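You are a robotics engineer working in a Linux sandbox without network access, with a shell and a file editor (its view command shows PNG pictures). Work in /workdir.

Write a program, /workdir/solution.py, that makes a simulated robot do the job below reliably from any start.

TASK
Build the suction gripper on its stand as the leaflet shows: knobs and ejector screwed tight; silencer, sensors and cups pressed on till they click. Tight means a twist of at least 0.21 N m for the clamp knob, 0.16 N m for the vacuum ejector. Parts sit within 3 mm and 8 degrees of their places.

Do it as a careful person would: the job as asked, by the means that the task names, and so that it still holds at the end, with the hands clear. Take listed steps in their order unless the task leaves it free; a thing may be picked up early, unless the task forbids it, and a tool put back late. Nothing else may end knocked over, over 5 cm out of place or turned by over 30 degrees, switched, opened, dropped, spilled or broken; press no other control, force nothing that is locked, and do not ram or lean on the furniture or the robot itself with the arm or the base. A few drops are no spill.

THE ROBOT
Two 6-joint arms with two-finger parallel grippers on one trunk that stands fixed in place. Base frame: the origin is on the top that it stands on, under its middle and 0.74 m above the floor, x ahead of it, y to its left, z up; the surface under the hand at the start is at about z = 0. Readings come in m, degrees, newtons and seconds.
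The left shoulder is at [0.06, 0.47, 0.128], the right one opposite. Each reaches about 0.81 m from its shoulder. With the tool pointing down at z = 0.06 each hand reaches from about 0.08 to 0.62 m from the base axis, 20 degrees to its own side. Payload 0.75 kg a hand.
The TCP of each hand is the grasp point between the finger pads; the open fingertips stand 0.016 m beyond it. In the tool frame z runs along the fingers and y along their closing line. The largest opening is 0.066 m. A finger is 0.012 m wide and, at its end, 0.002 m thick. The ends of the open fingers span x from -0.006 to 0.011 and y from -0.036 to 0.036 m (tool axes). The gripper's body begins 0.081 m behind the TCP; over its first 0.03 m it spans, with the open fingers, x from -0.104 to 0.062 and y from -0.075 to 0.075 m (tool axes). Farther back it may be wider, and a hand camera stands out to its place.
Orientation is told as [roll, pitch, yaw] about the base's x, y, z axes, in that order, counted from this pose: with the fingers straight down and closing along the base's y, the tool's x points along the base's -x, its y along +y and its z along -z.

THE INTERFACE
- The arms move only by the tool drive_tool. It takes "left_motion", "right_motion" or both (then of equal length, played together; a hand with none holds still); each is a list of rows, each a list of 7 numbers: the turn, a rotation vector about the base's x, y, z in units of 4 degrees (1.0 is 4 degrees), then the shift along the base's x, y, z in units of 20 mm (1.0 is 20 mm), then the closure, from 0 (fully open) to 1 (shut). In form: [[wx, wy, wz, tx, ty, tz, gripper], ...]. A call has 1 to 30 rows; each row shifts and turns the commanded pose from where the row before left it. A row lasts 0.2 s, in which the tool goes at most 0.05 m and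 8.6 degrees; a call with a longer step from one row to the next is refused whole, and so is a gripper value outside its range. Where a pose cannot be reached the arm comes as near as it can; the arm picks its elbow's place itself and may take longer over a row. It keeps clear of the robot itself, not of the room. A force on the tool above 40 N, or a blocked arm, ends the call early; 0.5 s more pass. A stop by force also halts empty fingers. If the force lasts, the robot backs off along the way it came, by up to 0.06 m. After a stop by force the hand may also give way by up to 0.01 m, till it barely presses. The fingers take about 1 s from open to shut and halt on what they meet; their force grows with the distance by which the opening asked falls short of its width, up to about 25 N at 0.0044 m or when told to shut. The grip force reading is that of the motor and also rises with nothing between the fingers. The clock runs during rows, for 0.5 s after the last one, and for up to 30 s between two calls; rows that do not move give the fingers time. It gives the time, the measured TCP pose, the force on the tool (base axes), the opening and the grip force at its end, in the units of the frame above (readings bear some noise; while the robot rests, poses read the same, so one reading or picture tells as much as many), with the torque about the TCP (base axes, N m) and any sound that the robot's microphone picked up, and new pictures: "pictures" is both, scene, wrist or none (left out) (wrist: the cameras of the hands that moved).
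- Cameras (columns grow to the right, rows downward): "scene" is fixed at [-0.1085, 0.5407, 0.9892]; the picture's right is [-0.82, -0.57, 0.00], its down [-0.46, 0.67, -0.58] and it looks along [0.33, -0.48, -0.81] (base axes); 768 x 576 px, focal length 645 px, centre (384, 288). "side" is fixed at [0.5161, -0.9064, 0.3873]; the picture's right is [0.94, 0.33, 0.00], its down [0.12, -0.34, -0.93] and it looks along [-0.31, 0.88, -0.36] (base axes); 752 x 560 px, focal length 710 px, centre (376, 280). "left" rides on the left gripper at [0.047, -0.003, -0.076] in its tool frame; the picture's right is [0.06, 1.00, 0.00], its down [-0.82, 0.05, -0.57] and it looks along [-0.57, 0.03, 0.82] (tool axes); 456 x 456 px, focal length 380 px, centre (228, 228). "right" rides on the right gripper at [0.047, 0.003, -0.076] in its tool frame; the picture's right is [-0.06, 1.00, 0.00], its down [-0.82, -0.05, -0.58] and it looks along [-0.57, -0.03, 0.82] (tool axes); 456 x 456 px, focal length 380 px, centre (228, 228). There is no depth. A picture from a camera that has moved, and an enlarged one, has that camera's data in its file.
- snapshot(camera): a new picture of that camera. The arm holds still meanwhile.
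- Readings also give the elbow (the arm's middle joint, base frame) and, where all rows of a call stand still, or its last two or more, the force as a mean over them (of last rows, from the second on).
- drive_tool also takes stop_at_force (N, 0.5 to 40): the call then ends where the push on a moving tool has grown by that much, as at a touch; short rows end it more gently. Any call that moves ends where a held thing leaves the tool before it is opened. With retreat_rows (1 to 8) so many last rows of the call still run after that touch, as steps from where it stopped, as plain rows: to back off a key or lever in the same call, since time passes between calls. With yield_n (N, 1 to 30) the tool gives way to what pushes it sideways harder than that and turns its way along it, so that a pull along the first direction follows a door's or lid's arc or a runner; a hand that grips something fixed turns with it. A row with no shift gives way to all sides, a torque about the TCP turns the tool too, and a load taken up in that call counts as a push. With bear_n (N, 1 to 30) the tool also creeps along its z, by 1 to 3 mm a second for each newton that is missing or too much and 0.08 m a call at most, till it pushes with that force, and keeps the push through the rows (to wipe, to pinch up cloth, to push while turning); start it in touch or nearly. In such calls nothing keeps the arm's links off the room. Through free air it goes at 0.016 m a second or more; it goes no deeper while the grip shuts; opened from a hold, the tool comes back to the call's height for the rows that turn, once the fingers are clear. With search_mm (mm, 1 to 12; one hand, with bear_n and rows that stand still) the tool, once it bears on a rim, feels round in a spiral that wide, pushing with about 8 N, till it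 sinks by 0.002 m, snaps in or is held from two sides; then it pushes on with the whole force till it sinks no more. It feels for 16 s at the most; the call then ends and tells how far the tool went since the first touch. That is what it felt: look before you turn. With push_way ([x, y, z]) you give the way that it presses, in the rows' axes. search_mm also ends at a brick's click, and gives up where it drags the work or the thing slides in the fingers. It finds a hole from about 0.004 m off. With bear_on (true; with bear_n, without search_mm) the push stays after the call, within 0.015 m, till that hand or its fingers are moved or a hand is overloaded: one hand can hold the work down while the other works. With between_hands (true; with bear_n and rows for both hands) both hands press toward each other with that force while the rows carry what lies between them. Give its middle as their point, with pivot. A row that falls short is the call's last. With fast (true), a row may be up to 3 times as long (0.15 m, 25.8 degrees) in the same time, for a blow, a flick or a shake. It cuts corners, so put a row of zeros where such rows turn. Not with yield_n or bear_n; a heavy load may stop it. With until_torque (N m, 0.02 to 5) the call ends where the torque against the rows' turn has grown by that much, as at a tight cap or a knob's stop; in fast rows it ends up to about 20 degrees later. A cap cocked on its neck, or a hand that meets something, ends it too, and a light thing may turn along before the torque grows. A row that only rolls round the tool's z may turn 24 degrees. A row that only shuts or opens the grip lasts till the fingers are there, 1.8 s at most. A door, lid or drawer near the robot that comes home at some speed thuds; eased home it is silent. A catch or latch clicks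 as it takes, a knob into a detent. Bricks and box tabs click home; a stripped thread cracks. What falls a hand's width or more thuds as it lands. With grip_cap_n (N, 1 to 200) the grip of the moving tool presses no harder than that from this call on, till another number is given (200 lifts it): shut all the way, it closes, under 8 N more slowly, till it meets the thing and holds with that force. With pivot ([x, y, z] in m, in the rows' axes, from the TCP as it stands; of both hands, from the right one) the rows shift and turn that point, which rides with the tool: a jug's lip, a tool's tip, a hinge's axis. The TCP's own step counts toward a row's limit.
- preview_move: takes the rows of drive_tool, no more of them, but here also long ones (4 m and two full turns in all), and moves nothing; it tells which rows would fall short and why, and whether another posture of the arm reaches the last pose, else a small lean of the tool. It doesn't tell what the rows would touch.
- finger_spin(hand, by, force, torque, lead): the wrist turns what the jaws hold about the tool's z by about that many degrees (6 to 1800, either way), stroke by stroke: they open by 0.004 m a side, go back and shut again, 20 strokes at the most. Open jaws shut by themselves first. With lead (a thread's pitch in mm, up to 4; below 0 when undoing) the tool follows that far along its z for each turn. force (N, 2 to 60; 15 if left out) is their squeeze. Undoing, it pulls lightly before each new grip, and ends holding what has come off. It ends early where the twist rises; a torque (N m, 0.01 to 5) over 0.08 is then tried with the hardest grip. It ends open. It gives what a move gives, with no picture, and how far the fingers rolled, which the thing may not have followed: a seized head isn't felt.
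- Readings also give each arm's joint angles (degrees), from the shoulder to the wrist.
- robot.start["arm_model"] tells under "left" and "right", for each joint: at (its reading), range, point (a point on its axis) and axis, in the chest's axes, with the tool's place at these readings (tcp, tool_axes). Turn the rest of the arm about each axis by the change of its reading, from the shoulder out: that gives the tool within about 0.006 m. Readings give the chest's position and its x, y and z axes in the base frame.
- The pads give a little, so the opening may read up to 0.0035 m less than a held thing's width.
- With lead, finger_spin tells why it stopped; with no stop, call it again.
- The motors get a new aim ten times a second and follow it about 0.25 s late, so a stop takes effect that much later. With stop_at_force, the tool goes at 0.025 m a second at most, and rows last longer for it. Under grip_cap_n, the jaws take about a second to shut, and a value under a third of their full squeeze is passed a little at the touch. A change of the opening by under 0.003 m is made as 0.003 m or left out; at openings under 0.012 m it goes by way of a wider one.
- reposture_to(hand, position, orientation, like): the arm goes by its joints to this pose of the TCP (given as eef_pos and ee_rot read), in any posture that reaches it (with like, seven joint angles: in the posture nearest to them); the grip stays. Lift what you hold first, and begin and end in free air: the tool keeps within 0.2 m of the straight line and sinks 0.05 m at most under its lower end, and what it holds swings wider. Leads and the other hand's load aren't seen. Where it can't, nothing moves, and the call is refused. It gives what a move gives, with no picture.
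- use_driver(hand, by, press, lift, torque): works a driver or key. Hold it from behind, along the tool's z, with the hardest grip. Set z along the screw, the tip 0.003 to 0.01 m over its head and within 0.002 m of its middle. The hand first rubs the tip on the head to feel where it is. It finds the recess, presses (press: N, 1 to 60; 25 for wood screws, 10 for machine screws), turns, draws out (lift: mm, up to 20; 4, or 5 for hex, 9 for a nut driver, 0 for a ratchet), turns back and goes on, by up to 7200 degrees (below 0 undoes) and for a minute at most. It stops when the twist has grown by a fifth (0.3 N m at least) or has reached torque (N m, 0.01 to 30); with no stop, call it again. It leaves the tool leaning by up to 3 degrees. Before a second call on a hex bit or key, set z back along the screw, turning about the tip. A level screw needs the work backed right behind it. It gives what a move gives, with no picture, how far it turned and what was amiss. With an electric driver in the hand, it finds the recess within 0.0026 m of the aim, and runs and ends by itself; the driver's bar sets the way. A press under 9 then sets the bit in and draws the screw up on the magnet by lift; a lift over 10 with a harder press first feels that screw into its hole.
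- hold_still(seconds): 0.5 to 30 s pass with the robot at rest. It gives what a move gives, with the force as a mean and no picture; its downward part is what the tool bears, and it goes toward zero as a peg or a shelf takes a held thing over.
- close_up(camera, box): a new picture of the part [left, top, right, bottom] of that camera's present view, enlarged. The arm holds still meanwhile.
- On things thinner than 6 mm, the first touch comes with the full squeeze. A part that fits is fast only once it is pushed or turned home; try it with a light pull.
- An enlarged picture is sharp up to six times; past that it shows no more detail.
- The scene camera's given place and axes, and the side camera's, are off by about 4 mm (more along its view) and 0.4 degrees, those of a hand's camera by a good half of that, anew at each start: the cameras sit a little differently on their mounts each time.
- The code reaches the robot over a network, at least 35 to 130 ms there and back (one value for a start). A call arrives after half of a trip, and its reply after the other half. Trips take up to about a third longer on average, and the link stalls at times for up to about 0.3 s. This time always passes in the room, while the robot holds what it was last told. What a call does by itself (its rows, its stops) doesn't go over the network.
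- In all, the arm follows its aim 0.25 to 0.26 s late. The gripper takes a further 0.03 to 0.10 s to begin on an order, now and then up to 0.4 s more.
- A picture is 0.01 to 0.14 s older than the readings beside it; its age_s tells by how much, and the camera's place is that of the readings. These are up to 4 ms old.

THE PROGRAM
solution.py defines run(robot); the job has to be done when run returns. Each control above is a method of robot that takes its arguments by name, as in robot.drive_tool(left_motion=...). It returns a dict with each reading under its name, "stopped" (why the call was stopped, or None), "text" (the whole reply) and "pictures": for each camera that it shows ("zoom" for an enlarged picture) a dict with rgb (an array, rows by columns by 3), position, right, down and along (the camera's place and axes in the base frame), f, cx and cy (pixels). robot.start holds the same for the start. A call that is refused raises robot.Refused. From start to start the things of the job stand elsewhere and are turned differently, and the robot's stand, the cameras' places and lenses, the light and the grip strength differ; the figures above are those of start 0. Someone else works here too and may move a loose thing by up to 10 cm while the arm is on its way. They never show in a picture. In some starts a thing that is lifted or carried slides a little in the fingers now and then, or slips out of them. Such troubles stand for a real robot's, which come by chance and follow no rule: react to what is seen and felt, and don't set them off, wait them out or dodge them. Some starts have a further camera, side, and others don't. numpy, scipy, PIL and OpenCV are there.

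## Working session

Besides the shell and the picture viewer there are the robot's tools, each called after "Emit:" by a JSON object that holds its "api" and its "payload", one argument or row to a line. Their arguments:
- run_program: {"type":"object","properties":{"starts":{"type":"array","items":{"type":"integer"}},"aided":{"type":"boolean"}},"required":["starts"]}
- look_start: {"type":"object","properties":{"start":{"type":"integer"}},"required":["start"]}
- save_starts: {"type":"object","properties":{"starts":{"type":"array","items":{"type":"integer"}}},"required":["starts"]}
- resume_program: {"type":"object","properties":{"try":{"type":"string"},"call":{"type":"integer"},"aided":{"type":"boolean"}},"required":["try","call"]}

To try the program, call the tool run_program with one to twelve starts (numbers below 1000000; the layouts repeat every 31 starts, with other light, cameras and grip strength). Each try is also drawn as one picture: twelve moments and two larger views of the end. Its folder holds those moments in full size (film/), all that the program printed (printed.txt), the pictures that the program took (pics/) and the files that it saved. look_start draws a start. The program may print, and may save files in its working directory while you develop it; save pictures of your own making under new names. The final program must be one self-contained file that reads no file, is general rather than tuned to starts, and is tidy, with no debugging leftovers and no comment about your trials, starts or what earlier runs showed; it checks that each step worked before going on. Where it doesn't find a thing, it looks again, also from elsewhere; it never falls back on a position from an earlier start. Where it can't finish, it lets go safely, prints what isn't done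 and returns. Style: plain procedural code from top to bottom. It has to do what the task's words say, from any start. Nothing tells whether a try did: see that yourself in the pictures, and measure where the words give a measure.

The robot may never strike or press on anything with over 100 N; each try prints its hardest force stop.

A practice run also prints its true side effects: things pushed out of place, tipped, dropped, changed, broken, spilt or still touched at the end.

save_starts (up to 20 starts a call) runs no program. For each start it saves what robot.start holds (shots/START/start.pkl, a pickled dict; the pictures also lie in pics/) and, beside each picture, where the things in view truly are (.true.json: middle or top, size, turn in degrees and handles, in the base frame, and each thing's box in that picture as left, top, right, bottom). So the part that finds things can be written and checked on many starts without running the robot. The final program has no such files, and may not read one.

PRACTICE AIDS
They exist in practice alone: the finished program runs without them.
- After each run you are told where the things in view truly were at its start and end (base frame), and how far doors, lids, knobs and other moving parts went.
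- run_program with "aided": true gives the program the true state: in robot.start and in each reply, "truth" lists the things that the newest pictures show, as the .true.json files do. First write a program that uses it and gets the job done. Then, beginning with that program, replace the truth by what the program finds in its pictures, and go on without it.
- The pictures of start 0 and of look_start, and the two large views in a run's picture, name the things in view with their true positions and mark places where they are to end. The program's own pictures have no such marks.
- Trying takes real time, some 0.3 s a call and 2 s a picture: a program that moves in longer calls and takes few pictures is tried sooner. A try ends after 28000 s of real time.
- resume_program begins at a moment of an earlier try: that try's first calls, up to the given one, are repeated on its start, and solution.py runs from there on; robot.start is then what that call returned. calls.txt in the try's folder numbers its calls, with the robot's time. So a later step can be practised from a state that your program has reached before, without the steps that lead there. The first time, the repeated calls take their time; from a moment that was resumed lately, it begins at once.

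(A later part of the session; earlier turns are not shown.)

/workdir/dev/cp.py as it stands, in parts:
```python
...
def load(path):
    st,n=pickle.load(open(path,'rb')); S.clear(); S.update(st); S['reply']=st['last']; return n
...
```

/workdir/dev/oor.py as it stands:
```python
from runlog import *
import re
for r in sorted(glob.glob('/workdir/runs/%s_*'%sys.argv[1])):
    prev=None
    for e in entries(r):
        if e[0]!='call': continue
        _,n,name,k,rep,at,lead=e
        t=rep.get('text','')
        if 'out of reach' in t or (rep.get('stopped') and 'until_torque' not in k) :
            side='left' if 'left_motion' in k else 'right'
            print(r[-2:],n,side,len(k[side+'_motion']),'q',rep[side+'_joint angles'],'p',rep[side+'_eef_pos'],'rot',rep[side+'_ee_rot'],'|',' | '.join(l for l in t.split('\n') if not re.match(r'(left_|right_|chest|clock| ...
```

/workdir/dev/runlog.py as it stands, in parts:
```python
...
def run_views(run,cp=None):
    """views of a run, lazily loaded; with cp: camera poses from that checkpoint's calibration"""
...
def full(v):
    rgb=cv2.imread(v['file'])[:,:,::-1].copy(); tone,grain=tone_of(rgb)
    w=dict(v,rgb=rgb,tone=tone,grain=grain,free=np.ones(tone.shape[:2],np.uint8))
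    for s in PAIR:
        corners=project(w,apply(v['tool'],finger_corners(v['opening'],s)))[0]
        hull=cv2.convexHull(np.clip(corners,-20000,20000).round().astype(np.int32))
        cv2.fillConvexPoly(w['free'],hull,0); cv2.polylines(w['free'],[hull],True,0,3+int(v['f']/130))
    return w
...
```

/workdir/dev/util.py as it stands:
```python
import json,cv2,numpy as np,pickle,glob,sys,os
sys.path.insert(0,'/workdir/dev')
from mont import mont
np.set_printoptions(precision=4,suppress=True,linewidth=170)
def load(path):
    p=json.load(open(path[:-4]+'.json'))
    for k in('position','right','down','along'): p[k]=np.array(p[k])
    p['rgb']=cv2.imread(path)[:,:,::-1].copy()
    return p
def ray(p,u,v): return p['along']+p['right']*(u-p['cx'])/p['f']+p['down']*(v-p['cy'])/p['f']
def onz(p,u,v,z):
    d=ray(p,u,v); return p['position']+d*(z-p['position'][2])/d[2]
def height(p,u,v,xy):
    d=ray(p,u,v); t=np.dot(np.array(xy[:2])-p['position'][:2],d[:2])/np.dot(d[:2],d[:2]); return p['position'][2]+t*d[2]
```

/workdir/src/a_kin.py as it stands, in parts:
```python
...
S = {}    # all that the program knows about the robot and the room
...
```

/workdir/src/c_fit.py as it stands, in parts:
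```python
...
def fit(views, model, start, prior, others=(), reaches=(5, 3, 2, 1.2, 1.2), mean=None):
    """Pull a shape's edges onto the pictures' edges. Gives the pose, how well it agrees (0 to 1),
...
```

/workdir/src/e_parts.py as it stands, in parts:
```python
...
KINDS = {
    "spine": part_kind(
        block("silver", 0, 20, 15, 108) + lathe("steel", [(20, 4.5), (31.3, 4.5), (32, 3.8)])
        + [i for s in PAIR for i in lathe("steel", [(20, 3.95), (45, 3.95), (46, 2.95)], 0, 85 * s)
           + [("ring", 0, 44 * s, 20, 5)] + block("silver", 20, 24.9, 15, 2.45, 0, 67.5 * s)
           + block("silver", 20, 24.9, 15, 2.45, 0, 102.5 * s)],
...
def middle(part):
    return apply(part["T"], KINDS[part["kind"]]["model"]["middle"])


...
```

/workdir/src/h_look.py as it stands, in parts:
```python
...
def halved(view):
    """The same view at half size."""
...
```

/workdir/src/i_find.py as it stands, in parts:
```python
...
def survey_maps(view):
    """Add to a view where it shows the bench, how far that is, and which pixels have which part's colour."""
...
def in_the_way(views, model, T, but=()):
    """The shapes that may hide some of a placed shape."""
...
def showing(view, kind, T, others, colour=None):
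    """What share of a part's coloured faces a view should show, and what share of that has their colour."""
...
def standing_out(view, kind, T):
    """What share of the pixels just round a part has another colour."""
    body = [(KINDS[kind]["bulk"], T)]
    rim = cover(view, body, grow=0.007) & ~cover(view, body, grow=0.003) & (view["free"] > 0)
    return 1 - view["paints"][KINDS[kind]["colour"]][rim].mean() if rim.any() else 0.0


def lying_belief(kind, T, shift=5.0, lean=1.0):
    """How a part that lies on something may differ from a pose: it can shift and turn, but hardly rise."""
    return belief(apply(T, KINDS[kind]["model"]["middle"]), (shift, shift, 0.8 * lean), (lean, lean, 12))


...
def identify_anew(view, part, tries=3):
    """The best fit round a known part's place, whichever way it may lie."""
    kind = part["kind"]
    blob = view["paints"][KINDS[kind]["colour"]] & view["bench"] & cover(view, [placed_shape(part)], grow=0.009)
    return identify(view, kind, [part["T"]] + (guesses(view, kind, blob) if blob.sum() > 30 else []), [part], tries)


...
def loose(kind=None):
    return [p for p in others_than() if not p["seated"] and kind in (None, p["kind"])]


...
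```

```bash
cd /workdir && cat src/i_find.py; grep -h "examine" runs/023_*/notes.txt | awk '{k=$4; for(i=1;i<=NF;i++) if($i=="merit") {m=$(i+1); a=$(i+3)}; s[k]=s[k] " " substr(m,2,3)} END{for(k in s) print k, s[k]}' | cut -c1-400
```

```text
# ---------------------------------------------------------------- finding the parts

TABLE_TONE = np.array([0.53, 0.51, 0.44], np.float32)
PLAIN = ("white", "silver", "black")    # colours that other things have too
SURE = 0.55    # the merit from which on a part counts as found
BENCH_LOW, BENCH_HIGH = np.array([-0.12, -0.64]), np.array([0.66, 0.66])


def cover(view, things, colours=None, grow=0.0):
    """The pixels that some placed shapes fill, or their pieces of certain colours."""
    mask = np.zeros(view["free"].shape, np.uint8)
    for model, T in things:
        px, depth = project(view, apply(T, model["hulls"].reshape(-1, 3)))
        for corners, far, paint in zip(px.reshape(-1, 32, 2), depth.reshape(-1, 32), model["colour"]):
            if far.max() > 0.03 and (colours is None or paint in colours):
                hull = cv2.convexHull(np.clip(corners, -20000, 20000).round().astype(np.int32))
                cv2.fillConvexPoly(mask, hull, 1)
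                cv2.polylines(mask, [hull], True, 1, 1 + 2 * int(min(grow * view["f"] / far.mean(), 50)))
    return mask > 0


def arm_shapes(view):
    """Rough shapes of the arms, without the forearm and hand that carry the camera."""
    things = []
    for side, q in view["arms"].items():
        elbow, wrist = apply(S["base"][side], arm_points(q + S["offsets"][side]))
        links = [(SHOULDER[side], elbow, 55), (elbow, wrist, 50), (wrist, forward(side, q)[:3, 3], 110)]
        for a, b, radius in links[:1] if side == view.get("side") else links:
            R = turn(unit(np.cross(EZ, b - a)) * angle(EZ, b - a))
            things.append((shape(rod("robot", -30, np.linalg.norm(b - a) / MM + 30, radius)), pose(a, R)))
    return things


def survey_maps(view):
    """Add to a view where it shows the bench, how far that is, and which pixels have which part's colour."""
    if "paints" in view:
        return
    h, w = view["free"].shape
    v, u = np.mgrid[1.5:h:4, 1.5:w:4]
    ground = on_level(view, np.c_[u.ravel(), v.ravel()], 0.01)
    on_bench = ((ground[:, :2] > BENCH_LOW) & (ground[:, :2] < BENCH_HIGH)).all(1).reshape(u.shape)
    view["far"] = cv2.resize(np.minimum(project(view, ground)[1], 2).reshape(u.shape).astype(np.float32), (w, h))
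    view["bench"] = (cv2.resize(on_bench.astype(np.uint8), (w, h)) > 0) & (view["free"] > 0) & ~cover(
        view, furniture() + arm_shapes(view), grow=0.004)
    rgb = cv2.GaussianBlur(view["rgb"].astype(np.float32) / 255, (0, 0), 0.8)
    bare = (view["bench"] & ~cover(view, fixtures(), grow=0.02))[::4, ::4]
    camera = view.get("side", "scene")
    if bare.mean() > 0.2 and view["far"][::4, ::4][bare].mean() * w / view["f"] > 0.2:
        S["balance"][camera] = TABLE_TONE / np.median(rgb[::4, ::4][bare], axis=0)
    rgb *= S["balance"].get(camera, np.ones(3, np.float32))
    hue, sat, val = cv2.split(cv2.cvtColor(rgb, cv2.COLOR_RGB2HSV))
    cool = rgb[..., 2] / (rgb[..., 0] + 1e-3)
    view["paints"] = {
        "green": (hue > 110) & (hue < 175) & (sat > 0.35) & (val > 0.08),
        "blue": (hue > 195) & (hue < 230) & (sat > 0.42) & (val > 0.15),
        "red": ((hue < 14) | (hue > 345)) & (sat > 0.45) & (val > 0.12),
        "orange": (hue >= 14) & (hue < 34) & (sat > 0.62) & (val > 0.2),
        "yellow": (hue > 39) & (hue < 64) & (sat > 0.55) & (val > 0.12),
        "brass": (hue > 27) & (hue < 58) & (sat > 0.48),
        "white": (val > 0.52) & (sat < 0.2) & (cool > 0.91) & (cool < 1.06),
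        "silver": (rgb.min(2) > 0.53) & (sat < 0.2) & (cool > 1.0) & ((cool < 1.13) | (val > 0.75)),
        "black": (val < 0.36) & ((sat < 0.3) | (val < 0.12)) | (val < 0.46) & (sat < 0.12) & (cool > 0.98)}


def in_the_way(views, model, T, but=()):
    """The shapes that may hide some of a placed shape."""
    things = fixtures() + [placed_shape(p) for p in S["parts"] if all(p is not b for b in but)]
    centres = np.array([apply(place, other["middle"]) for other, place in things])
    room_for = np.array([other["radius"] for other, _ in things]) + model["radius"]
    near = np.zeros(len(things), bool)
    for view in views:
        eye, way = view["T"][:3, 3], apply(T, model["middle"]) - view["T"][:3, 3]
        along = np.clip((centres - eye) @ way / (way @ way), 0, 1)
        near |= np.linalg.norm(centres - eye - along[:, None] * way, axis=1) < room_for
    return [thing for thing, close in zip(things, near) if close]


def unhidden(view, P, others):
    """Which points a view shows, with some placed shapes in the way."""
    seen = in_sight(view, project(view, P)[0])
    for other, place in others:
        back = inv(place)
        seen[seen] = ~hidden(other, apply(back, view["T"][:3, 3]), apply(back, P[seen]))
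    return seen


def showing(view, kind, T, others, colour=None):
    """What share of a part's coloured faces a view should show, and what share of that has their colour."""
    colour = colour or KINDS[kind]["colour"]
    every = KINDS[kind]["spots"][colour]
    P = apply(T, every[~hidden(KINDS[kind]["bulk"], apply(inv(T), view["T"][:3, 3]), every)] * [0.78, 0.78, 1])
    px = project(view, P)[0]
    seen = unhidden(view, P, others)
    u, v = px[seen].round().astype(int).T
    seen[seen] = view["bench"][v, u]
    if not seen.any():
        return 0.0, 0.0
    u, v = px[seen].round().astype(int).T
    return seen.sum() / max(len(P), 0.3 * len(every) if kind == "sensor" or colour == "brass" else 16), view["paints"][colour][v, u].mean()


def standing_out(view, kind, T):
    """What share of the pixels just round a part has another colour."""
    body = [(KINDS[kind]["bulk"], T)]
    rim = cover(view, body, grow=0.007) & ~cover(view, body, grow=0.003) & (view["free"] > 0)
    return 1 - view["paints"][KINDS[kind]["colour"]][rim].mean() if rim.any() else 0.0


def lying_belief(kind, T, shift=5.0, lean=1.0):
    """How a part that lies on something may differ from a pose: it can shift and turn, but hardly rise."""
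    return belief(apply(T, KINDS[kind]["model"]["middle"]), (shift, shift, 0.8 * lean), (lean, lean, 12))


def guesses(view, kind, blob):
    """Poses at which a part could give a patch of its colour."""
    K = KINDS[kind]
    v, u = np.nonzero(blob)
    px = u.mean(), v.mean()
    if K["spins"]:
        flat = on_level(view, np.c_[u, v][::3], 0.016)
        way = np.linalg.svd(flat - flat.mean(0), full_matrices=False)[2][0]
        along = (flat - flat.mean(0)) @ way
        half = abs(K["skin"]).max()
        shifts = {round(s / 0.01) * 0.01 for s in (along.min() + half, along.max() - half)}
        return [resting(kind, flat.mean(0) + s * way, np.arctan2(way[1], way[0]) + K["spins"][0] + d * DEG, 0)
                for s in shifts for d in (-10, -5, 0, 5, 10)]
    out = []
    for tilt in K["rests"]:
        level = abs(np.sin(tilt)) < 0.1
        for yaw in np.arange(0, 60, 15 if kind == "knob" else 60) if level else np.arange(0, 360, 20):
            T = resting(kind, on_level(view, px, 0.02)[0], yaw * DEG, tilt)
            for _ in range(2):
                spot = apply(T, K["spots"][K["colour"]].mean(0))
                T = resting(kind, apply(T, K["model"]["middle"]) + on_level(view, px, spot[2])[0] - spot, yaw * DEG, tilt)
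            out.append(T)
    return out


def judge(view, kind, T, others, lean=1.0):
    """Fit a part to a view. Gives a part, with a merit (0 to 1) for how well the picture bears it out."""
    model = KINDS[kind]["model"]
    T, agree, count, _ = fit([view], model, T, lying_belief(kind, T, lean=lean), others)
    share, colour = showing(view, kind, T, others)
    plain = KINDS[kind]["colour"] in PLAIN
    colour = min(1.0, (3.5 if plain else 2) * colour)
    colour *= np.clip((standing_out(view, kind, T) - 0.3) / (0.3 if kind == "knob" else 0.6), 0, 1)
    if kind in ("ejector", "sensor", "knob"):
        shown, brass = showing(view, kind, T, others, "brass")
        colour *= 1 - 0.5 * np.clip(4 * shown - 1, 0, 1) * max(0.0, 1 - 3 * brass)
    merit = (1.3 * agree - 0.2 if plain else 0.3 + 0.7 * agree) * colour * min(1.0, 1.5 * share) * min(1.0, count / 24)
    return {"kind": kind, "T": T, "merit": merit, "evidence": (agree - 0.3) * count * colour,
            "grain": np.linalg.norm(T[:3, 3] - view["T"][:3, 3]) / view["f"] / max(share, 0.1),
            "seated": False, "fast": False}


def identify(view, kind, poses, but=(), tries=3):
    """The best fit from among some guesses."""
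    model = KINDS[kind]["model"]
    others = in_the_way([view], model, poses[0], but)
    slid = []
    for guess in poses:
        radius = (0.011 if kind == "knob" else 0.006) * view["f"] / np.linalg.norm(guess[:3, 3] - view["T"][:3, 3])
        for score, T in slide(view, model, guess, radius):
            centre = apply(T, model["middle"])
            level = on_level(view, project(view, centre)[0], apply(guess, model["middle"])[2])[0]
            slid.append((score, round(tilt_of(T), 1), shifted(T, level - centre)))
    slid.sort(key=lambda s: -s[0])
    firsts = {tilt: k for k, (_, tilt, _) in reversed(list(enumerate(slid)))}
    chosen = [T for k, (score, _, T) in enumerate(slid) if k < tries or (k in firsts.values() and score > 0.6 * slid[0][0])]
    return max((judge(view, kind, T, others) for T in chosen), key=lambda p: p["evidence"], default=None)


def identify_anew(view, part, tries=3):
    """The best fit round a known part's place, whichever way it may lie."""
    kind = part["kind"]
    blob = view["paints"][KINDS[kind]["colour"]] & view["bench"] & cover(view, [placed_shape(part)], grow=0.009)
    return identify(view, kind, [part["T"]] + (guesses(view, kind, blob) if blob.sum() > 30 else []), [part], tries)


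def orient(view, part):
    """Settle which end of the silencer has the hole: by the end that faces the camera, else as it was seen before."""
    T, model = part["T"], KINDS["silencer"]["model"]
    eye = apply(inv(T), view["T"][:3, 3])
    end = 0.024 * EZ * (eye[2] > 0)
    inner, outer = (apply(T, CIRCLE * radius + end) for radius in (0.002, 0.0062))
    plain = abs(unit(eye - end)[2]) > 0.58 and np.linalg.norm(eye) < 0.0009 * view["f"] and part["merit"] > SURE
    if plain and unhidden(view, outer, in_the_way([view], model, T, [part])).all():
        inner, outer = (view["tone"][(*project(view, P)[0].round().astype(int).T[::-1], 0)] for P in (inner, outer))
        dark = np.percentile(inner, 25) < 0.72 * np.median(outer)
        part["hole"] = T[:3, 2] * (-1 if dark == (eye[2] < 0) else 1)
    along = part.get("hole", np.zeros(3)) @ T[:3, 2]
    if along > 0.7:
        part["T"] = T @ pose(0.024 * EZ, rot_y(np.pi))
    elif along > -0.7:
        part.pop("hole", None)


def loose(kind=None):
    return [p for p in others_than() if not p["seated"] and kind in (None, p["kind"])]


def forget(part):
    S["parts"] = [p for p in S["parts"] if p is not part]


def lose(part):
    """Forget a part that is not where it was thought to be, and mark the bench round there for a new look."""
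    forget(part)
    far = np.linalg.norm((CELLS - middle(part))[:, :2], axis=1)
    S["unseen"] = np.maximum(S["unseen"], S["open_cells"] * 6 * np.exp(-(far / 0.11) ** 2))


def overlap(a, b):
    hulls = KINDS[b["kind"]]["bulk"]["hulls"]
    inside = (0.5 * (hulls + hulls.mean(1, keepdims=True))).reshape(-1, 3)
    return distance(solids([placed_shape(a)]), apply(b["T"], inside)) < -0.001


def review(view):
    """Improve the loose parts' poses by a closer view, and drop those that are no longer there."""
    for part in loose():
        kind, grain = part["kind"], np.linalg.norm(middle(part) - view["T"][:3, 3]) / view["f"]
        others = in_the_way([view], KINDS[kind]["model"], part["T"], [part])
        share, colour = showing(view, kind, part["T"], others)
        if share < 0.6 or grain > 0.0013 or grain / share > 0.8 * part["grain"] and colour > 0.4 and part["merit"] > 0.68:
            continue
        again = identify(view, kind, [part["T"]], [part])
        if not again or again["merit"] < 0.68:
            again = identify_anew(view, part)
        merit = again["merit"] if again else 0
        if merit > max(0.45, (0.8 if grain / share < part["grain"] else 1.1) * part["merit"]):
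            part.update(again)
        elif part["merit"] < SURE and merit < 0.3:
            forget(part)
        elif merit < 0.1 or merit < 0.3 and grain / share < part["grain"]:
            lose(part)


def detect(view):
    """Bring the list of parts up to date with a view."""
    survey_maps(view)
    review(view)
    for kind in ("cross arm", "cup", "ejector", "sensor", "spring", "spine", "silencer", "knob"):
        K = KINDS[kind]
        most = K["count"] + (K["colour"] not in PLAIN)    # a part that was moved is known twice for a while
        known = cover(view, [placed_shape(p) for p in S["parts"]], grow=0.003)
        known |= cover(view, fixtures(), (K["colour"], "steel", "white"), 0.003)
        mask = (view["paints"][K["colour"]] & view["bench"] & ~known & (view["far"] < 0.0014 * view["f"]))
        mask = cv2.morphologyEx(mask.astype(np.uint8), cv2.MORPH_CLOSE, np.ones((3, 3), np.uint8))
        for _ in range(K["count"] + 3):
            if sum(p["kind"] == kind and p["merit"] > SURE + 0.1 for p in S["parts"]) >= most:
                break
            thick = cv2.distanceTransform(mask, cv2.DIST_L2, 3) * view["far"] / view["f"]
            v, u = np.unravel_index(thick.argmax(), thick.shape)
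            if thick[v, u] < 0.2 * K["width"]:
                break
            labels = cv2.connectedComponents(mask)[1]
            blob = np.zeros_like(mask)
            cv2.circle(blob, (int(u), int(v)), int(K["model"]["radius"] * 1.2 * view["f"] / view["far"][v, u]), 1, -1)
            blob = (labels == labels[v, u]) & ((blob > 0) | bool(K["spins"]))
            part = identify(view, kind, guesses(view, kind, blob))
            mask[blob] = 0
            if part and part["merit"] > 0.4:
                rivals = [p for p in S["parts"] if overlap(p, part) or overlap(part, p)]
                if all(any(p is q for q in loose()) and p["merit"] < part["merit"] for p in rivals):
                    for rival in rivals:
                        forget(rival)
                    S["parts"].append(part)
                    mask[cover(view, [placed_shape(part)], grow=0.003)] = 0
    for part in loose("silencer"):
        orient(view, part)
cross  .45 .45 .44 .44 .44 .53 .44 .45 .52 .53 .43 .52 .43 .45 .43 .43 .43 .45 .44 .45 .44 .45 .44 .44 .53 .43 .51 .43 .44 .44 .43
ejector  .80 .76 .80 .77 .79 .77 .87 .82 .77 .79 .80 .80 .71 .79 .79 .77 .79 .80 .79 .82 .79 .82 .77 .80 .80 .79 .78 .78 .79 .74
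sensor  .94 .96 .94 .77 .92 .94 .89 .77 .88 .91 .93 .90 .96 .91 .94 .92 .96 .90 .99 .93 .93 .93 .92 .90 .92 .92 .93 .94 .95 .91 .88 .76 .90 .92 .9 .88 .89
spine  .69 .65 .71 .72 .79 .67 .67 .69 .65 .56 .84 .65 .69 .68 .7 .67 .66
cup  .73 .74 .74 .70 .69 .71 .74 .70 .74 .71 .72 .74 .72 .73 .69 .74 .74 .68 .70 .74 .68 .71 .73 .72 .74 .72 .70 .74 .71 .71 .74 .73 .74 .74 .74 .73 .70 .71 .71 .74 .74 .86 .74 .73 .74 .74 .74 .83 .69 .73 .68 .71 .74 .73 .72 .74 .74 .74 .74
knob  .93 .92 .85 .79 .83 .71 .84 .91 .46 .86 .90 .84 .86 .91 .94 .83 .46 .93 .93 .92 .92 .86 .79 .88 .87 .81 .88 .84
spring  .77 .78 .81 .8 .91 .84 .73 .83 .74 .78 .78 .71 .79 .69 .73 .80 .93 .82 .81 .79 .81 .83 .78 .76 .66 .68 .76 .73 .77 .72 .69 .68 .77 .74 .82 .76 .67 .78 .86 .86 .68 .71 .83 .77 .72 .76 .77 .66 .81 .63 .80 .63 .79 .64 .77 .63 .78 .62 .82 .63 .78 .73 .71 .82 .75 .68 .80 .81 .78
silencer  .79 .92 .97 .96 .84 .00 .96 .99 .02 .97 .80 .91 .97 .85 .84 .95 .94 .0 .95 .99 .91 .89 .92 .90 .91 .93 .91 .92 .89 .92 .88 .91 .90 .91 .91 .90 .90 .91 .93 .91 .88 .91 .88 .90 .94 .96 .95 .02 .95 .96 .84 .83 .91 .85 .75 .88 .91
```

```bash
cd /workdir && awk '$1>=655 && $1<=715' runs/023_start93/notes.txt | cut -c1-150 | grep -v checkpoint | awk '!(/plan/ && ++n>4 && n<12)' | head -30; echo; awk '$1>=440 && $1<=560' runs/023_start113/notes.txt | cut -c1-150 | grep -v checkpoint | head -70
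```

```text
 656 1078.3 plan spring right 45 0.005 2.71 False
 658 1082.3 examine spring [391.33, -102.01, 9.64] 91.682 merit 0.803 agree 0.676 moved [1.23, -2.51, 1.53]
 658 1082.3 plan spring right 90 0.005 9.86 [0.384, -0.089, 0.008]
 661 1095.5 examine spring [390.64, -100.57, 8.51] 92.234 merit 0.634 agree 0.414 moved [-0.69, 1.44, -1.13]
 661 1095.5 plan spring right 45 0.005 2.77 False
 664 1105.2 examine spring [391.69, -102.42, 9.48] 91.066 merit 0.794 agree 0.678 moved [1.05, -1.85, 0.97]
 664 1105.2 plan spring right 90 0.005 9.85 [0.384, -0.089, 0.008]
 667 1119.5 examine spring [390.95, -100.94, 7.29] 90.648 merit 0.64 agree 0.385 moved [-0.74, 1.47, -2.19]
 670 1128.9 examine spring [391.73, -102.43, 9.54] 91.205 merit 0.777 agree 0.661 moved [0.78, -1.49, 2.26]
 673 1141.6 examine spring [390.78, -100.47, 8.23] 92.384 merit 0.637 agree 0.418 moved [-0.95, 1.97, -1.31]
 676 1151.0 examine spring [391.64, -102.72, 9.45] 91.067 merit 0.783 agree 0.668 moved [0.86, -2.25, 1.21]
 678 1158.8 examine spring [391.23, -101.46, 7.09] 88.447 merit 0.628 agree 0.39 moved [-0.4, 1.25, -2.36]
 680 1162.4 closer 0.622 [-0.38, 0.37, -0.08] (np.float64(1.0), np.float64(0.9210526315789473))
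 686 1167.8 grasp miss [-0.31, -0.33, 1.65] [3.8, 3.7, -0.3]
 687 1169.2 gripped 16.6 25.3 [-0.65, -0.2, 1.67]
 688 1170.6 feel spring agree 0.577 shift [-0.55, -0.0, 0.01] turn [-0.0, -3.23, 0.04]
 689 1177.2 feel spring agree 0.563 shift [0.07, 0.03, -0.39] turn [0.01, 0.47, -0.2]
 692 1180.2 down [-1.17, -0.42, 0.26] [0.0, 1.0, 6.2]
 694 1183.4 TROUBLE the spring could not be picked up
 697 1192.5 examine spring [393.73, -103.07, 9.66] 90.748 merit 0.828 agree 0.697 moved [1.24, -1.97, 1.45]
 700 1204.9 examine spring [391.31, -99.85, 7.34] 92.272 merit 0.633 agree 0.359 moved [-2.42, 3.21, -2.32]
 702 1208.3 closer 0.65 [0.34, 0.08, 0.11] (np.float64(1.0), np.float64(0.9210526315789473))
 705 1211.6 grasp miss [-0.06, 0.36, 0.36] [0.9, 1.5, 2.1]
 706 1212.8 gripped 16.6 24.8 [0.17, 0.8, 0.48]
 707 1214.2 feel spring agree 0.575 shift [-0.26, -0.16, -0.61] turn [0.03, -1.99, -0.38]
 709 1222.8 feel spring agree 0.545 shift [-0.01, 0.14, 0.52] turn [-0.02, -0.62, 0.39]
 712 1225.8 down [-0.16, -0.64, -0.37] [-2.1, -3.2, 4.5]

 442  780.7 examine silencer [383.62, 13.22, 20.76] 90.037 merit 0.91 agree 0.852 moved [0.51, 0.16, 0.23]
 442  780.7 plan silencer left 45 0.005 2.78 False
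 447  789.3 examine silencer [383.39, 13.3, 20.66] 90.017 merit 0.895 agree 0.843 moved [0.09, 0.5, 0.14]
 447  789.3 plan silencer left 45 0.005 2.78 False
 452  797.7 examine silencer [383.38, 13.16, 20.65] 90.042 merit 0.921 agree 0.859 moved [-0.18, 1.43, 0.18]
 452  797.7 plan silencer left 45 0.005 2.78 False
 457  806.3 examine silencer [383.49, 13.41, 20.68] 90.003 merit 0.909 agree 0.849 moved [0.27, 1.37, 0.21]
 457  806.3 plan silencer left 45 0.005 2.78 False
 462  815.0 examine silencer [383.35, 13.33, 20.62] 90.025 merit 0.911 agree 0.854 moved [-0.07, 1.24, 0.1]
 462  815.0 plan silencer left 45 0.005 2.78 False
 467  823.6 examine silencer [383.54, 13.27, 20.62] 90.032 merit 0.938 agree 0.873 moved [-0.25, 1.3, 0.09]
 467  823.6 plan silencer left 45 0.005 2.78 False
 472  832.3 examine silencer [383.47, 13.15, 20.54] 90.027 merit 0.918 agree 0.858 moved [-0.03, 2.45, 0.01]
 472  832.3 plan silencer left 45 0.005 2.78 False
 477  841.0 examine silencer [383.56, 13.43, 20.69] 90.049 merit 0.922 agree 0.865 moved [0.88, 2.77, 0.21]
 477  841.0 plan silencer left 45 0.005 2.78 False
 482  849.7 examine silencer [383.34, 13.33, 20.68] 90.023 merit 0.898 agree 0.843 moved [-0.04, 1.49, 0.2]
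 482  849.7 plan silencer left 45 0.005 2.78 False
 487  858.2 examine silencer [383.51, 13.39, 20.91] 90.007 merit 0.921 agree 0.863 moved [0.2, 1.66, 0.38]
 487  858.2 plan silencer left 45 0.005 2.78 False
 492  866.8 examine silencer [383.57, 13.31, 20.78] 90.04 merit 0.888 agree 0.84 moved [-0.2, 1.27, 0.26]
 492  866.8 plan silencer left 45 0.005 2.78 False
 494  869.8 TROUBLE the silencer could not be picked up
 497  875.2 examine silencer [383.23, 13.24, 20.68] 90.033 merit 0.918 agree 0.857 moved [-0.18, 1.0, 0.17]
 497  875.2 plan silencer left 60 0.005 3.16 False
 502  883.1 examine silencer [383.42, 13.26, 20.79] 90.025 merit 0.908 agree 0.851 moved [0.04, 0.81, 0.28]
 502  883.1 plan silencer left 60 0.005 3.16 False
 507  891.5 examine silencer [383.45, 13.17, 20.76] 90.021 merit 0.916 agree 0.861 moved [-0.01, 0.69, 0.3]
 507  891.5 plan silencer left 60 0.005 3.16 False
 512  899.4 examine silencer [383.41, 13.23, 20.6] 90.034 merit 0.91 agree 0.854 moved [-0.23, 0.79, 0.07]
 512  899.4 plan silencer left 60 0.005 3.16 False
 517  907.4 examine silencer [383.33, 13.26, 20.64] 90.027 merit 0.904 agree 0.855 moved [-0.24, 1.53, 0.1]
 517  907.4 plan silencer left 60 0.005 3.16 False
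 522  915.5 examine silencer [383.48, 13.29, 20.7] 90.027 merit 0.907 agree 0.862 moved [-0.36, 0.72, 0.19]
 522  915.5 plan silencer left 60 0.005 3.16 False
 527  923.6 examine silencer [383.55, 13.5, 20.46] 90.035 merit 0.914 agree 0.859 moved [-0.49, 0.99, -0.06]
 527  923.6 plan silencer left 60 0.005 3.16 False
 532  931.6 examine silencer [383.25, 13.13, 20.71] 90.028 merit 0.93 agree 0.866 moved [-0.2, 1.21, 0.23]
 532  931.6 plan silencer left 60 0.005 3.16 False
 537  939.6 examine silencer [383.54, 13.24, 20.66] 90.03 merit 0.91 agree 0.858 moved [0.05, 1.39, 0.2]
 537  939.6 plan silencer left 60 0.005 3.16 False
 542  947.7 examine silencer [383.6, 13.33, 20.72] 90.016 merit 0.884 agree 0.842 moved [0.23, 1.08, 0.2]
 542  947.7 plan silencer left 60 0.005 3.16 False
 547  955.5 examine silencer [383.29, 13.29, 20.61] 90.01 merit 0.91 agree 0.855 moved [0.98, 2.57, 0.12]
 547  955.5 plan silencer left 60 0.005 3.16 False
 552  963.5 examine silencer [383.64, 13.39, 20.73] 90.058 merit 0.888 agree 0.837 moved [2.34, 1.66, 0.24]
 552  963.5 plan silencer left 60 0.005 3.16 False
 554  966.5 TROUBLE the silencer could not be picked up
 557  971.6 examine silencer [383.49, 13.07, 20.83] 90.029 merit 0.901 agree 0.848 moved [-0.03, 0.67, 0.37]
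 557  971.6 plan silencer left -60 0.005 6.36 False
 559  979.9 examine silencer [383.49, 12.46, 20.48] 89.857 merit 0.942 agree 0.877 moved [-0.01, -0.61, -0.35]
```

```bash
cd /workdir && python3 dev/show.py runs/023_start113 0.9 443 444 498 499 >/dev/null; cat dev/show.py | head -20; cd dev; cat > ex2.py <<'EOF'
from runlog import *
import sys
def note(*a): pass
r='/workdir/runs/'+sys.argv[1]; n=int(sys.argv[2]); kind=sys.argv[3]
cps=sorted(glob.glob(r+'/cp_*.pkl'),key=lambda f:int(f.split('_')[-1][:-4]))
cp=[c for c in cps if int(c.split('_')[-1][:-4])<=n][-1]
S.update(pickle.load(open(cp,'rb'))[0])
V=[v for v in run_views(r) if v['n'] in (n,n+1)]
S['parts']=V[0]['parts']; S['built']={}
for v in V:
    w=full(v)
    if v['f']>500: w=halved(w)
    survey_maps(w)
    for part in loose(kind):
        others=in_the_way([w],KINDS[kind]['model'],part['T'],[part])
        b=identify_anew(w,part,tries=6)
        print(v['n'],middle(part),b and b['merit'],b and fit([w],KINDS[kind]['model'],b['T'],lying_belief(kind,b['T']),others)[1:3],showing(w,kind,part['T'],others),standing_out(w,kind,part['T']))
EOF
python3 ex2.py 023_start113 443 silencer
```

```text
from runlog import *
import sys
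def overlay(run,n,scale=2):
    out=[]; V=run_views(run)
    for i,v in enumerate(V):
        if v['n'] in n:
            w=full(v); parts=v['parts']
            items=[(STAND,v['fx']['stand'],(0,255,255))]+[(KINDS[p['kind']]['model'],p['T'],(255,0,255)) for p in parts]
            im=draw(w,items,scale); cv2.putText(im,'%d'%v['n'],(4,20),0,.7,(0,255,0),2); out.append(im)
    return out
if __name__=='__main__':
    ims=overlay(sys.argv[1],list(map(int,sys.argv[3:])),float(sys.argv[2])); c=int(1900//ims[0].shape[1])
    c=min(c,len(ims)); ims+=[0*ims[0]]*(-len(ims)%c); cv2.imwrite('tmp/a.png',np.vstack([np.hstack(ims[i:i+c]) for i in range(0,len(ims),c)]))
443 [0.3836 0.0132 0.0208] 0.0 (np.float64(0.8759044920894707), 76) (0.0, 0.0) 1.0
444 [0.3836 0.0132 0.0208] 0.0 (np.float64(0.8711754373582633), 155) (0.0, 0.0) 1.0
```

View /workdir/tmp/a.png

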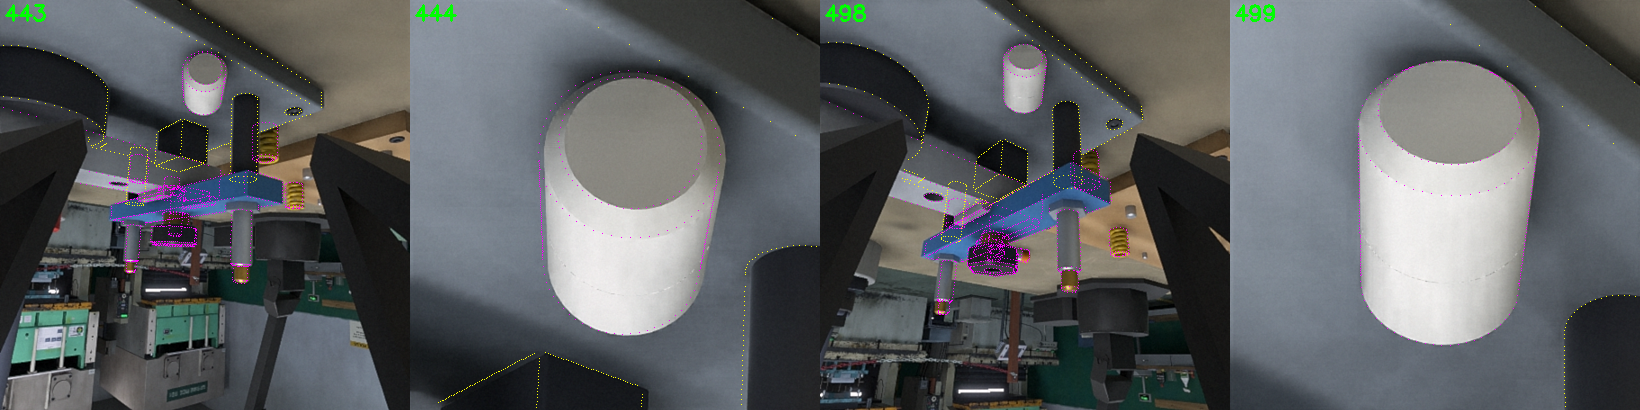

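```bash
cd /workdir && for s in 107 110 113 97 115; do echo == $s; grep -v checkpoint runs/023_start$s/notes.txt | grep -E "plan|grasp miss|gripped|feel|left the tool|examine" | grep -B5 -A2 "left the tool" | grep -v "^--" | cut -c1-135; done
```

```text
== 107
  37  125.8 plan ejector left 90 0.005 11.28 [0.18, 0.024, 0.014]
  39  137.6 examine ejector [285.1, -40.22, 25.89] 90.379 merit 0.797 agree 0.625 moved [0.16, -0.04, 0.32]
  48  147.3 grasp miss [-0.06, 0.63, 1.85] [-0.5, 1.9, 0.0]
  49  148.5 gripped 26.9 33.5 [-0.53, 0.07, 1.69]
  50  149.9 feel ejector agree 0.615 shift [0.84, 0.07, 0.03] turn [0.01, 1.15, -0.08]
  51  151.5 STOPPED drive_tool stopped in row 4 (left hand): the held thing left the tool; the commanded pose is now the measured one
  51  151.5 plan spring left 0 0.009 4.87 [0.19, 0.08, 0.0]
  53  157.5 examine spring [356.35, 121.62, 25.27] 0.513 merit 0.824 agree 0.542 moved [-0.56, 0.13, 0.42]
== 110
 176  357.1 feel cross arm agree 0.821 shift [-0.54, 0.15, -0.0] turn [0.21, 0.28, 0.16]
 178  360.3 plan cross arm left -15 0.005 1.96 False
 179  363.1 examine cross arm [450.42, 337.5, 24.97] 0.084 merit 0.437 agree 0.903 moved [-1.43, -0.4, -0.35]
 185  369.5 grasp miss [0.6, 0.17, -0.02] [-4.2, 1.1, 1.9]
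 186  370.7 gripped 25.5 27.8 [-0.85, 0.71, -0.42]
 187  372.5 STOPPED drive_tool stopped in row 4 (left hand): the held thing left the tool; the commanded pose is now the measured one
 188  375.1 plan cross arm left 0 0.006 1.7 False
 189  377.5 examine cross arm [446.19, 340.43, 24.88] 0.057 merit 0.432 agree 0.888 moved [0.12, 0.63, -0.39]
== 113
 132  266.8 plan cross arm left 0 0.006 1.83 False
 134  270.8 plan cross arm left 0 0.006 1.83 False
 135  272.7 examine cross arm [217.09, 548.85, 25.8] 0.13 merit 0.449 agree 0.94 moved [0.73, -0.19, 0.09]
 140  278.7 grasp miss [0.07, -0.22, -0.5] [-0.4, -0.1, 2.1]
 141  280.0 gripped 25.6 32.4 [-0.21, -0.15, -0.1]
 142  281.7 STOPPED drive_tool stopped in row 4 (left hand): the held thing left the tool; the commanded pose is now the measured one
 144  285.6 plan cross arm left 0 0.006 1.86 False
 147  296.2 plan cross arm left 0 0.006 1.88 False
 149  300.7 plan cross arm left 0 0.006 1.88 False
 150  302.8 examine cross arm [218.86, 549.27, 25.71] 0.098 merit 0.453 agree 0.951 moved [-0.59, -0.03, -0.01]
 156  309.4 grasp miss [0.09, 0.47, 0.42] [0.1, 1.0, 3.0]
 157  310.5 gripped 25.6 33.6 [-0.43, 0.73, 0.25]
 158  311.9 feel cross arm agree 0.867 shift [0.0, 0.07, 0.08] turn [0.23, 0.11, -0.11]
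 159  313.8 STOPPED drive_tool stopped in row 5 (left hand): the held thing left the tool; the commanded pose is now the measured one
 160  315.9 plan cross arm left 0 0.006 1.55 False
 161  321.7 examine cross arm [251.92, 564.59, 25.76] 0.168 merit 0.448 agree 0.938 moved [-0.49, -0.54, 0.09]
== 97
 134  244.3 feel cross arm agree 0.817 shift [-0.26, 0.17, -0.26] turn [0.29, 0.26, 0.18]
 136  247.4 plan cross arm left 0 0.006 1.76 False
 137  249.5 examine cross arm [306.33, 294.75, 25.41] 0.112 merit 0.446 agree 0.93 moved [-0.38, -0.14, -0.18]
 143  256.1 grasp miss [-0.73, -0.09, 0.2] [0.0, -0.2, 3.1]
 144  257.5 gripped 25.4 29.0 [-0.02, 0.05, -0.03]
 145  259.3 STOPPED drive_tool stopped in row 4 (left hand): the held thing left the tool; the commanded pose is now the measured one
 146  261.6 plan cross arm left 0 0.006 1.7 False
 148  270.8 plan cross arm left 0 0.006 1.71 False
== 115
 287  514.9 feel ejector agree 0.713 shift [0.5, 0.01, 0.43] turn [0.16, 0.21, 0.16]
 292  520.8 plan ejector left 0 0.011 1.48 False
 294  526.2 examine ejector [130.15, 19.94, 18.92] 0.385 merit 0.778 agree 0.502 moved [0.87, 1.53, -0.2]
 299  532.2 grasp miss [0.11, 0.31, -0.55] [-0.3, -1.2, 2.5]
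 300  533.4 gripped 27.0 25.8 [0.11, 0.4, -0.15]
 301  535.4 STOPPED drive_tool stopped in row 4 (left hand): the held thing left the tool; the commanded pose is now the measured one
 302  538.4 plan ejector left 0 0.011 1.72 False
 305  547.1 examine ejector [126.05, 22.62, 19.63] 0.43 merit 0.804 agree 0.681 moved [0.02, -0.05, 0.74]
 424  730.0 feel silencer agree 0.931 shift [0.03, 0.06, -0.0] turn [0.4, -0.1, 0.82]
 439  751.7 plan sensor right 45 0.005 3.47 False
 442  763.0 examine sensor [207.86, -288.53, 8.19] 90.048 merit 0.926 agree 0.9 moved [-0.22, 2.74, 0.8]
 447  769.0 grasp miss [-0.21, -0.55, 0.39] [-0.9, 0.9, 2.4]
 448  770.3 gripped 14.8 25.6 [-0.55, -0.34, 0.46]
 449  772.1 STOPPED drive_tool stopped in row 4 (right hand): the held thing left the tool; the commanded pose is now the measured one
 449  772.1 plan sensor right 60 0.005 3.8 False
 451  775.8 examine sensor [395.33, -372.88, 9.24] 90.237 merit 0.924 agree 0.895 moved [1.47, 3.29, 1.78]
```

```bash
cd /workdir && awk '$1>=535 && $1<=575' runs/023_start115/notes.txt | grep -v checkpoint | cut -c1-150; echo; grep -B3 -A3 "out of reach" runs/023_start110/notes.txt | grep -v checkpoint | cut -c1-150; cd dev; python3 oor.py 023 260 | grep -A8 110 | head -20
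```

```text
 535  896.2 at 1.5 [-0.67, 0.92, 16.75] 0.821
 536  897.4 lower 8.0 [-1.11, 2.0, 16.98] [-6.3, -9.7, 28.4]
 539  899.1 feel sensor agree 0.918 shift [0.02, -0.06, 0.01] turn [-0.03, 0.01, -0.08]
 539  899.1 seat 0.785 46 [-0.04, -0.11, -0.1] [-0.0, -0.01, 0.04]
 540  900.1 at 4.0 [1.22, -1.35, 16.24] 1.15
 541  901.0 at 2.8 [1.14, -0.83, 16.69] 1.031
 542  902.0 at 2.0 [0.67, -0.07, 16.77] 0.533
 543  903.0 at 1.5 [0.89, 0.16, 16.99] 0.64
 544  904.2 lower 8.0 [0.78, 0.29, 16.98] [-5.1, -8.6, 33.5]
 547  905.9 feel sensor agree 0.921 shift [0.01, -0.15, 0.02] turn [-0.02, 0.0, -0.08]
 547  905.9 seat 0.802 49 [0.11, -0.02, -0.11] [0.0, -0.0, -0.02]
 548  906.9 at 4.0 [-0.52, -1.27, 16.14] 0.864
 549  907.7 at 2.8 [-0.44, -1.12, 15.74] 1.405
 550  908.5 at 2.0 [0.08, 0.32, 16.65] 0.925
 551  909.4 at 1.5 [-0.07, 1.11, 16.67] 0.758
 552  910.9 STOPPED drive_tool stopped in row 3 (right hand): the force on the tool passed its limit at 44 N (the readings are from after the stop); t
 552  910.9 TROUBLE the right arm was stopped: stopped in row 3 (right hand): the force on the tool passed its limit at 44 N (the readings are from af
 555  923.0 feel sensor agree 0.789 shift [-0.12, -0.06, 0.14] turn [-0.04, -0.01, -0.09]
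 558  926.6 down [0.79, -0.49, -0.07] [-1.9, -10.9, 1.4]
 560  929.5 plan sensor left 60 0.005 3.9 False
 563  941.5 examine sensor [190.15, -0.18, 7.41] 90.161 merit 0.943 agree 0.915 moved [0.19, -0.75, -0.14]
 565  944.6 closer 0.919 [-0.17, -0.11, -0.27] (np.float64(1.0), np.float64(1.0))
 568  947.4 grasp miss [0.22, -0.69, 0.57] [-1.2, 4.2, 0.9]
 569  948.8 gripped 15.0 25.5 [0.71, -1.29, 0.6]
 570  950.1 feel sensor agree 0.774 shift [0.14, 0.06, -0.35] turn [0.04, -0.14, 0.08]
 573  957.6 feel sensor agree 0.832 shift [0.03, 0.02, -0.26] turn [0.1, 0.16, 0.18]
 573  957.6 seat 0.774 68 [1.91, 0.46, 0.1] [-0.01, -0.04, 0.03]

  96  231.2 plan spine left 30 0.008 2.79 False
  98  241.6 examine spine [202.57, 479.21, 23.16] 0.185 merit 0.698 agree 0.856 moved [0.11, -0.51, 0.17]
 100  244.8 closer 0.715 [-0.18, 0.32, -0.0] (np.float64(0.5116279069767442), np.float64(0.7727272727272727))
 102  246.5 TROUBLE the left arm was stopped: out of reach
 104  249.2 plan spine left 30 0.008 6.84 False
 105  252.3 examine spine [202.56, 479.3, 22.92] 0.121 merit 0.65 agree 0.832 moved [0.01, -0.14, -0.24]
 107  255.1 closer 0.721 [-0.02, 0.01, 0.21] (np.float64(0.4883720930232558), np.float64(0.9523809523809523))
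 109  256.8 TROUBLE the left arm was stopped: out of reach
 111  259.8 plan spine left -30 0.005 7.56 False
 112  268.6 examine spine [202.73, 479.29, 23.05] 0.12 merit 0.561 agree 0.882 moved [0.29, -0.05, -0.08]
 114  271.2 TROUBLE the left arm was stopped: out of reach
 114  271.2 plan spine left 30 0.005 8.32 [0.27, 0.34, 0.0]
--
 952 1515.1 plan cup right 0 0.009 1.7 False
 955 1523.4 examine cup [148.24, -364.79, 11.95] 0.144 merit 0.746 agree 0.974 moved [-1.93, 0.79, -0.13]
 957 1526.3 closer 0.884 [-0.09, -0.05, -0.04] (np.float64(0.5625), np.float64(1.0))
 959 1527.9 TROUBLE the right arm was stopped: out of reach
 961 1530.8 plan cup right 15 0.009 1.72 False
10 102 left 3 q [-30.1, -5.3, 0.0, 144.6, 16.8, 67.9, 20.3] p [0.2099, 0.495, 0.0321] rot [-1.0, 30.2, 60.4] | left hand out of reach, approached as far as the arm can: row 1 (row 1: the arm would meet the robot's body; short by 0.005 m and 0.0 degrees) | left joints allow a turn about the tool's z of: [110.0, 0.0]
10 109 left 1 q [-30.4, -6.2, 0.0, 144.5, 16.5, 68.4, 20.6] p [0.2097, 0.4965, 0.0352] rot [-1.0, 29.8, 60.6] | left hand out of reach, approached as far as the arm can: row 1 (row 1: the arm would meet the robot's body; short by 0.003 m and 0.0 degrees) | left joints allow a turn about the tool's z of: [110.0, 0.0]
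10 114 left 4 q [-30.5, -9.1, 0.0, 143.6, 16.0, 71.6, -158.6] p [0.209, 0.4973, 0.0494] rot [1.3, -29.4, -119.9] | left hand out of reach, approached as far as the arm can: row 3 (row 3: the arm would meet the robot's body; short by 0.007 m and 0.0 degrees) | left joints allow a turn about the tool's z of: [10.0, 0.0]
10 187 left 4 q [21.0, 9.8, 0.0, 114.4, -6.8, 41.0, 15.7] p [0.4479, 0.3379, 0.0526] rot [1.5, -15.6, -9.9] | left joints allow a turn about the tool's z of: [190.0, -160.0] | stopped in row 4 (left hand): the held thing left the tool; the commanded pose is now the measured one
10 959 right 2 q [49.2, -30.6, 0.0, 156.5, 0.7, 54.2, 5.5] p [0.151, -0.3616, 0.041] rot [0.5, 0.1, 43.2] | right hand out of reach, approached as far as the arm can: row 1 (row 1: the arm would meet the robot's body; short by 0.004 m and 0.0 degrees) | right joints allow a turn about the tool's z of: [0.0, -20.0]
13 142 left 4 q [-25.9, -24.3, 0.0, 150.0, -3.3, 50.9, 75.0] p [0.2239, 0.5595, 0.0517] rot [-2.6, -3.5, 99.1] | left joints allow a turn about the tool's z of: [250.0, -100.0] | stopped in row 4 (left hand): the held thing left the tool; the commanded pose is now the measured one
13 159 left 28 q [-20.7, -19.0, 0.0, 131.9, -2.8, 64.0, -97.8] p [0.287, 0.5653, 0.1152] rot [2.7, 2.9, -78.1] | left joints allow a turn about the tool's z of: [70.0, -270.0] | stopped in row 5 (left hand): the held thing left the tool; the commanded pose is now the measured one
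15 301 left 4 q [79.4, 24.4, 0.0, 88.8, 3.0, 67.8, 60.3] p [0.1334, 0.0253, 0.0592] rot [-0.5, 2.9, -17.9] | left joints allow a turn about the tool's z of: [230.0, -110.0] | stopped in row 4 (left hand): the held thing left the tool; the commanded pose is now the measured one
15 449 right 4 q [84.0, 8.6, 0.0, 130.0, -35.2, 73.1, 148.5] p [0.1928, -0.2592, 0.0436] rot [2.6, -42.6, -45.3] | right joints allow a turn about the tool's z of: [20.0, -320.0] | stopped in row 4 (right hand): the held thing left the tool; the commanded pose is now the measured one
15 552 right 3 q [82.2, 35.5, 0.0, 81.6, -73.4, 52.2, -76.6] p [0.2881, 0.0823, 0.1056] rot [-0.1, 61.3, -157.6] | right joints allow a turn about the tool's z of: [250.0, -100.0] | stops so far: 1, the hardest at 44 N | stopped in row 3 (right hand): the force on the tool passed its limit at 44 N (the readings are from after the stop); the commanded pose is now the measur
97 145 left 4 q [31.6, 0.5, 0.0, 125.3, 9.9, 54.3, 33.9] p [0.3066, 0.2858, 0.0542] rot [-6.4, 4.9, 8.0] | left joints allow a turn about the tool's z of: [210.0, -140.0] | stopped in row 4 (left hand): the held thing left the tool; the commanded pose is now the measured one
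```

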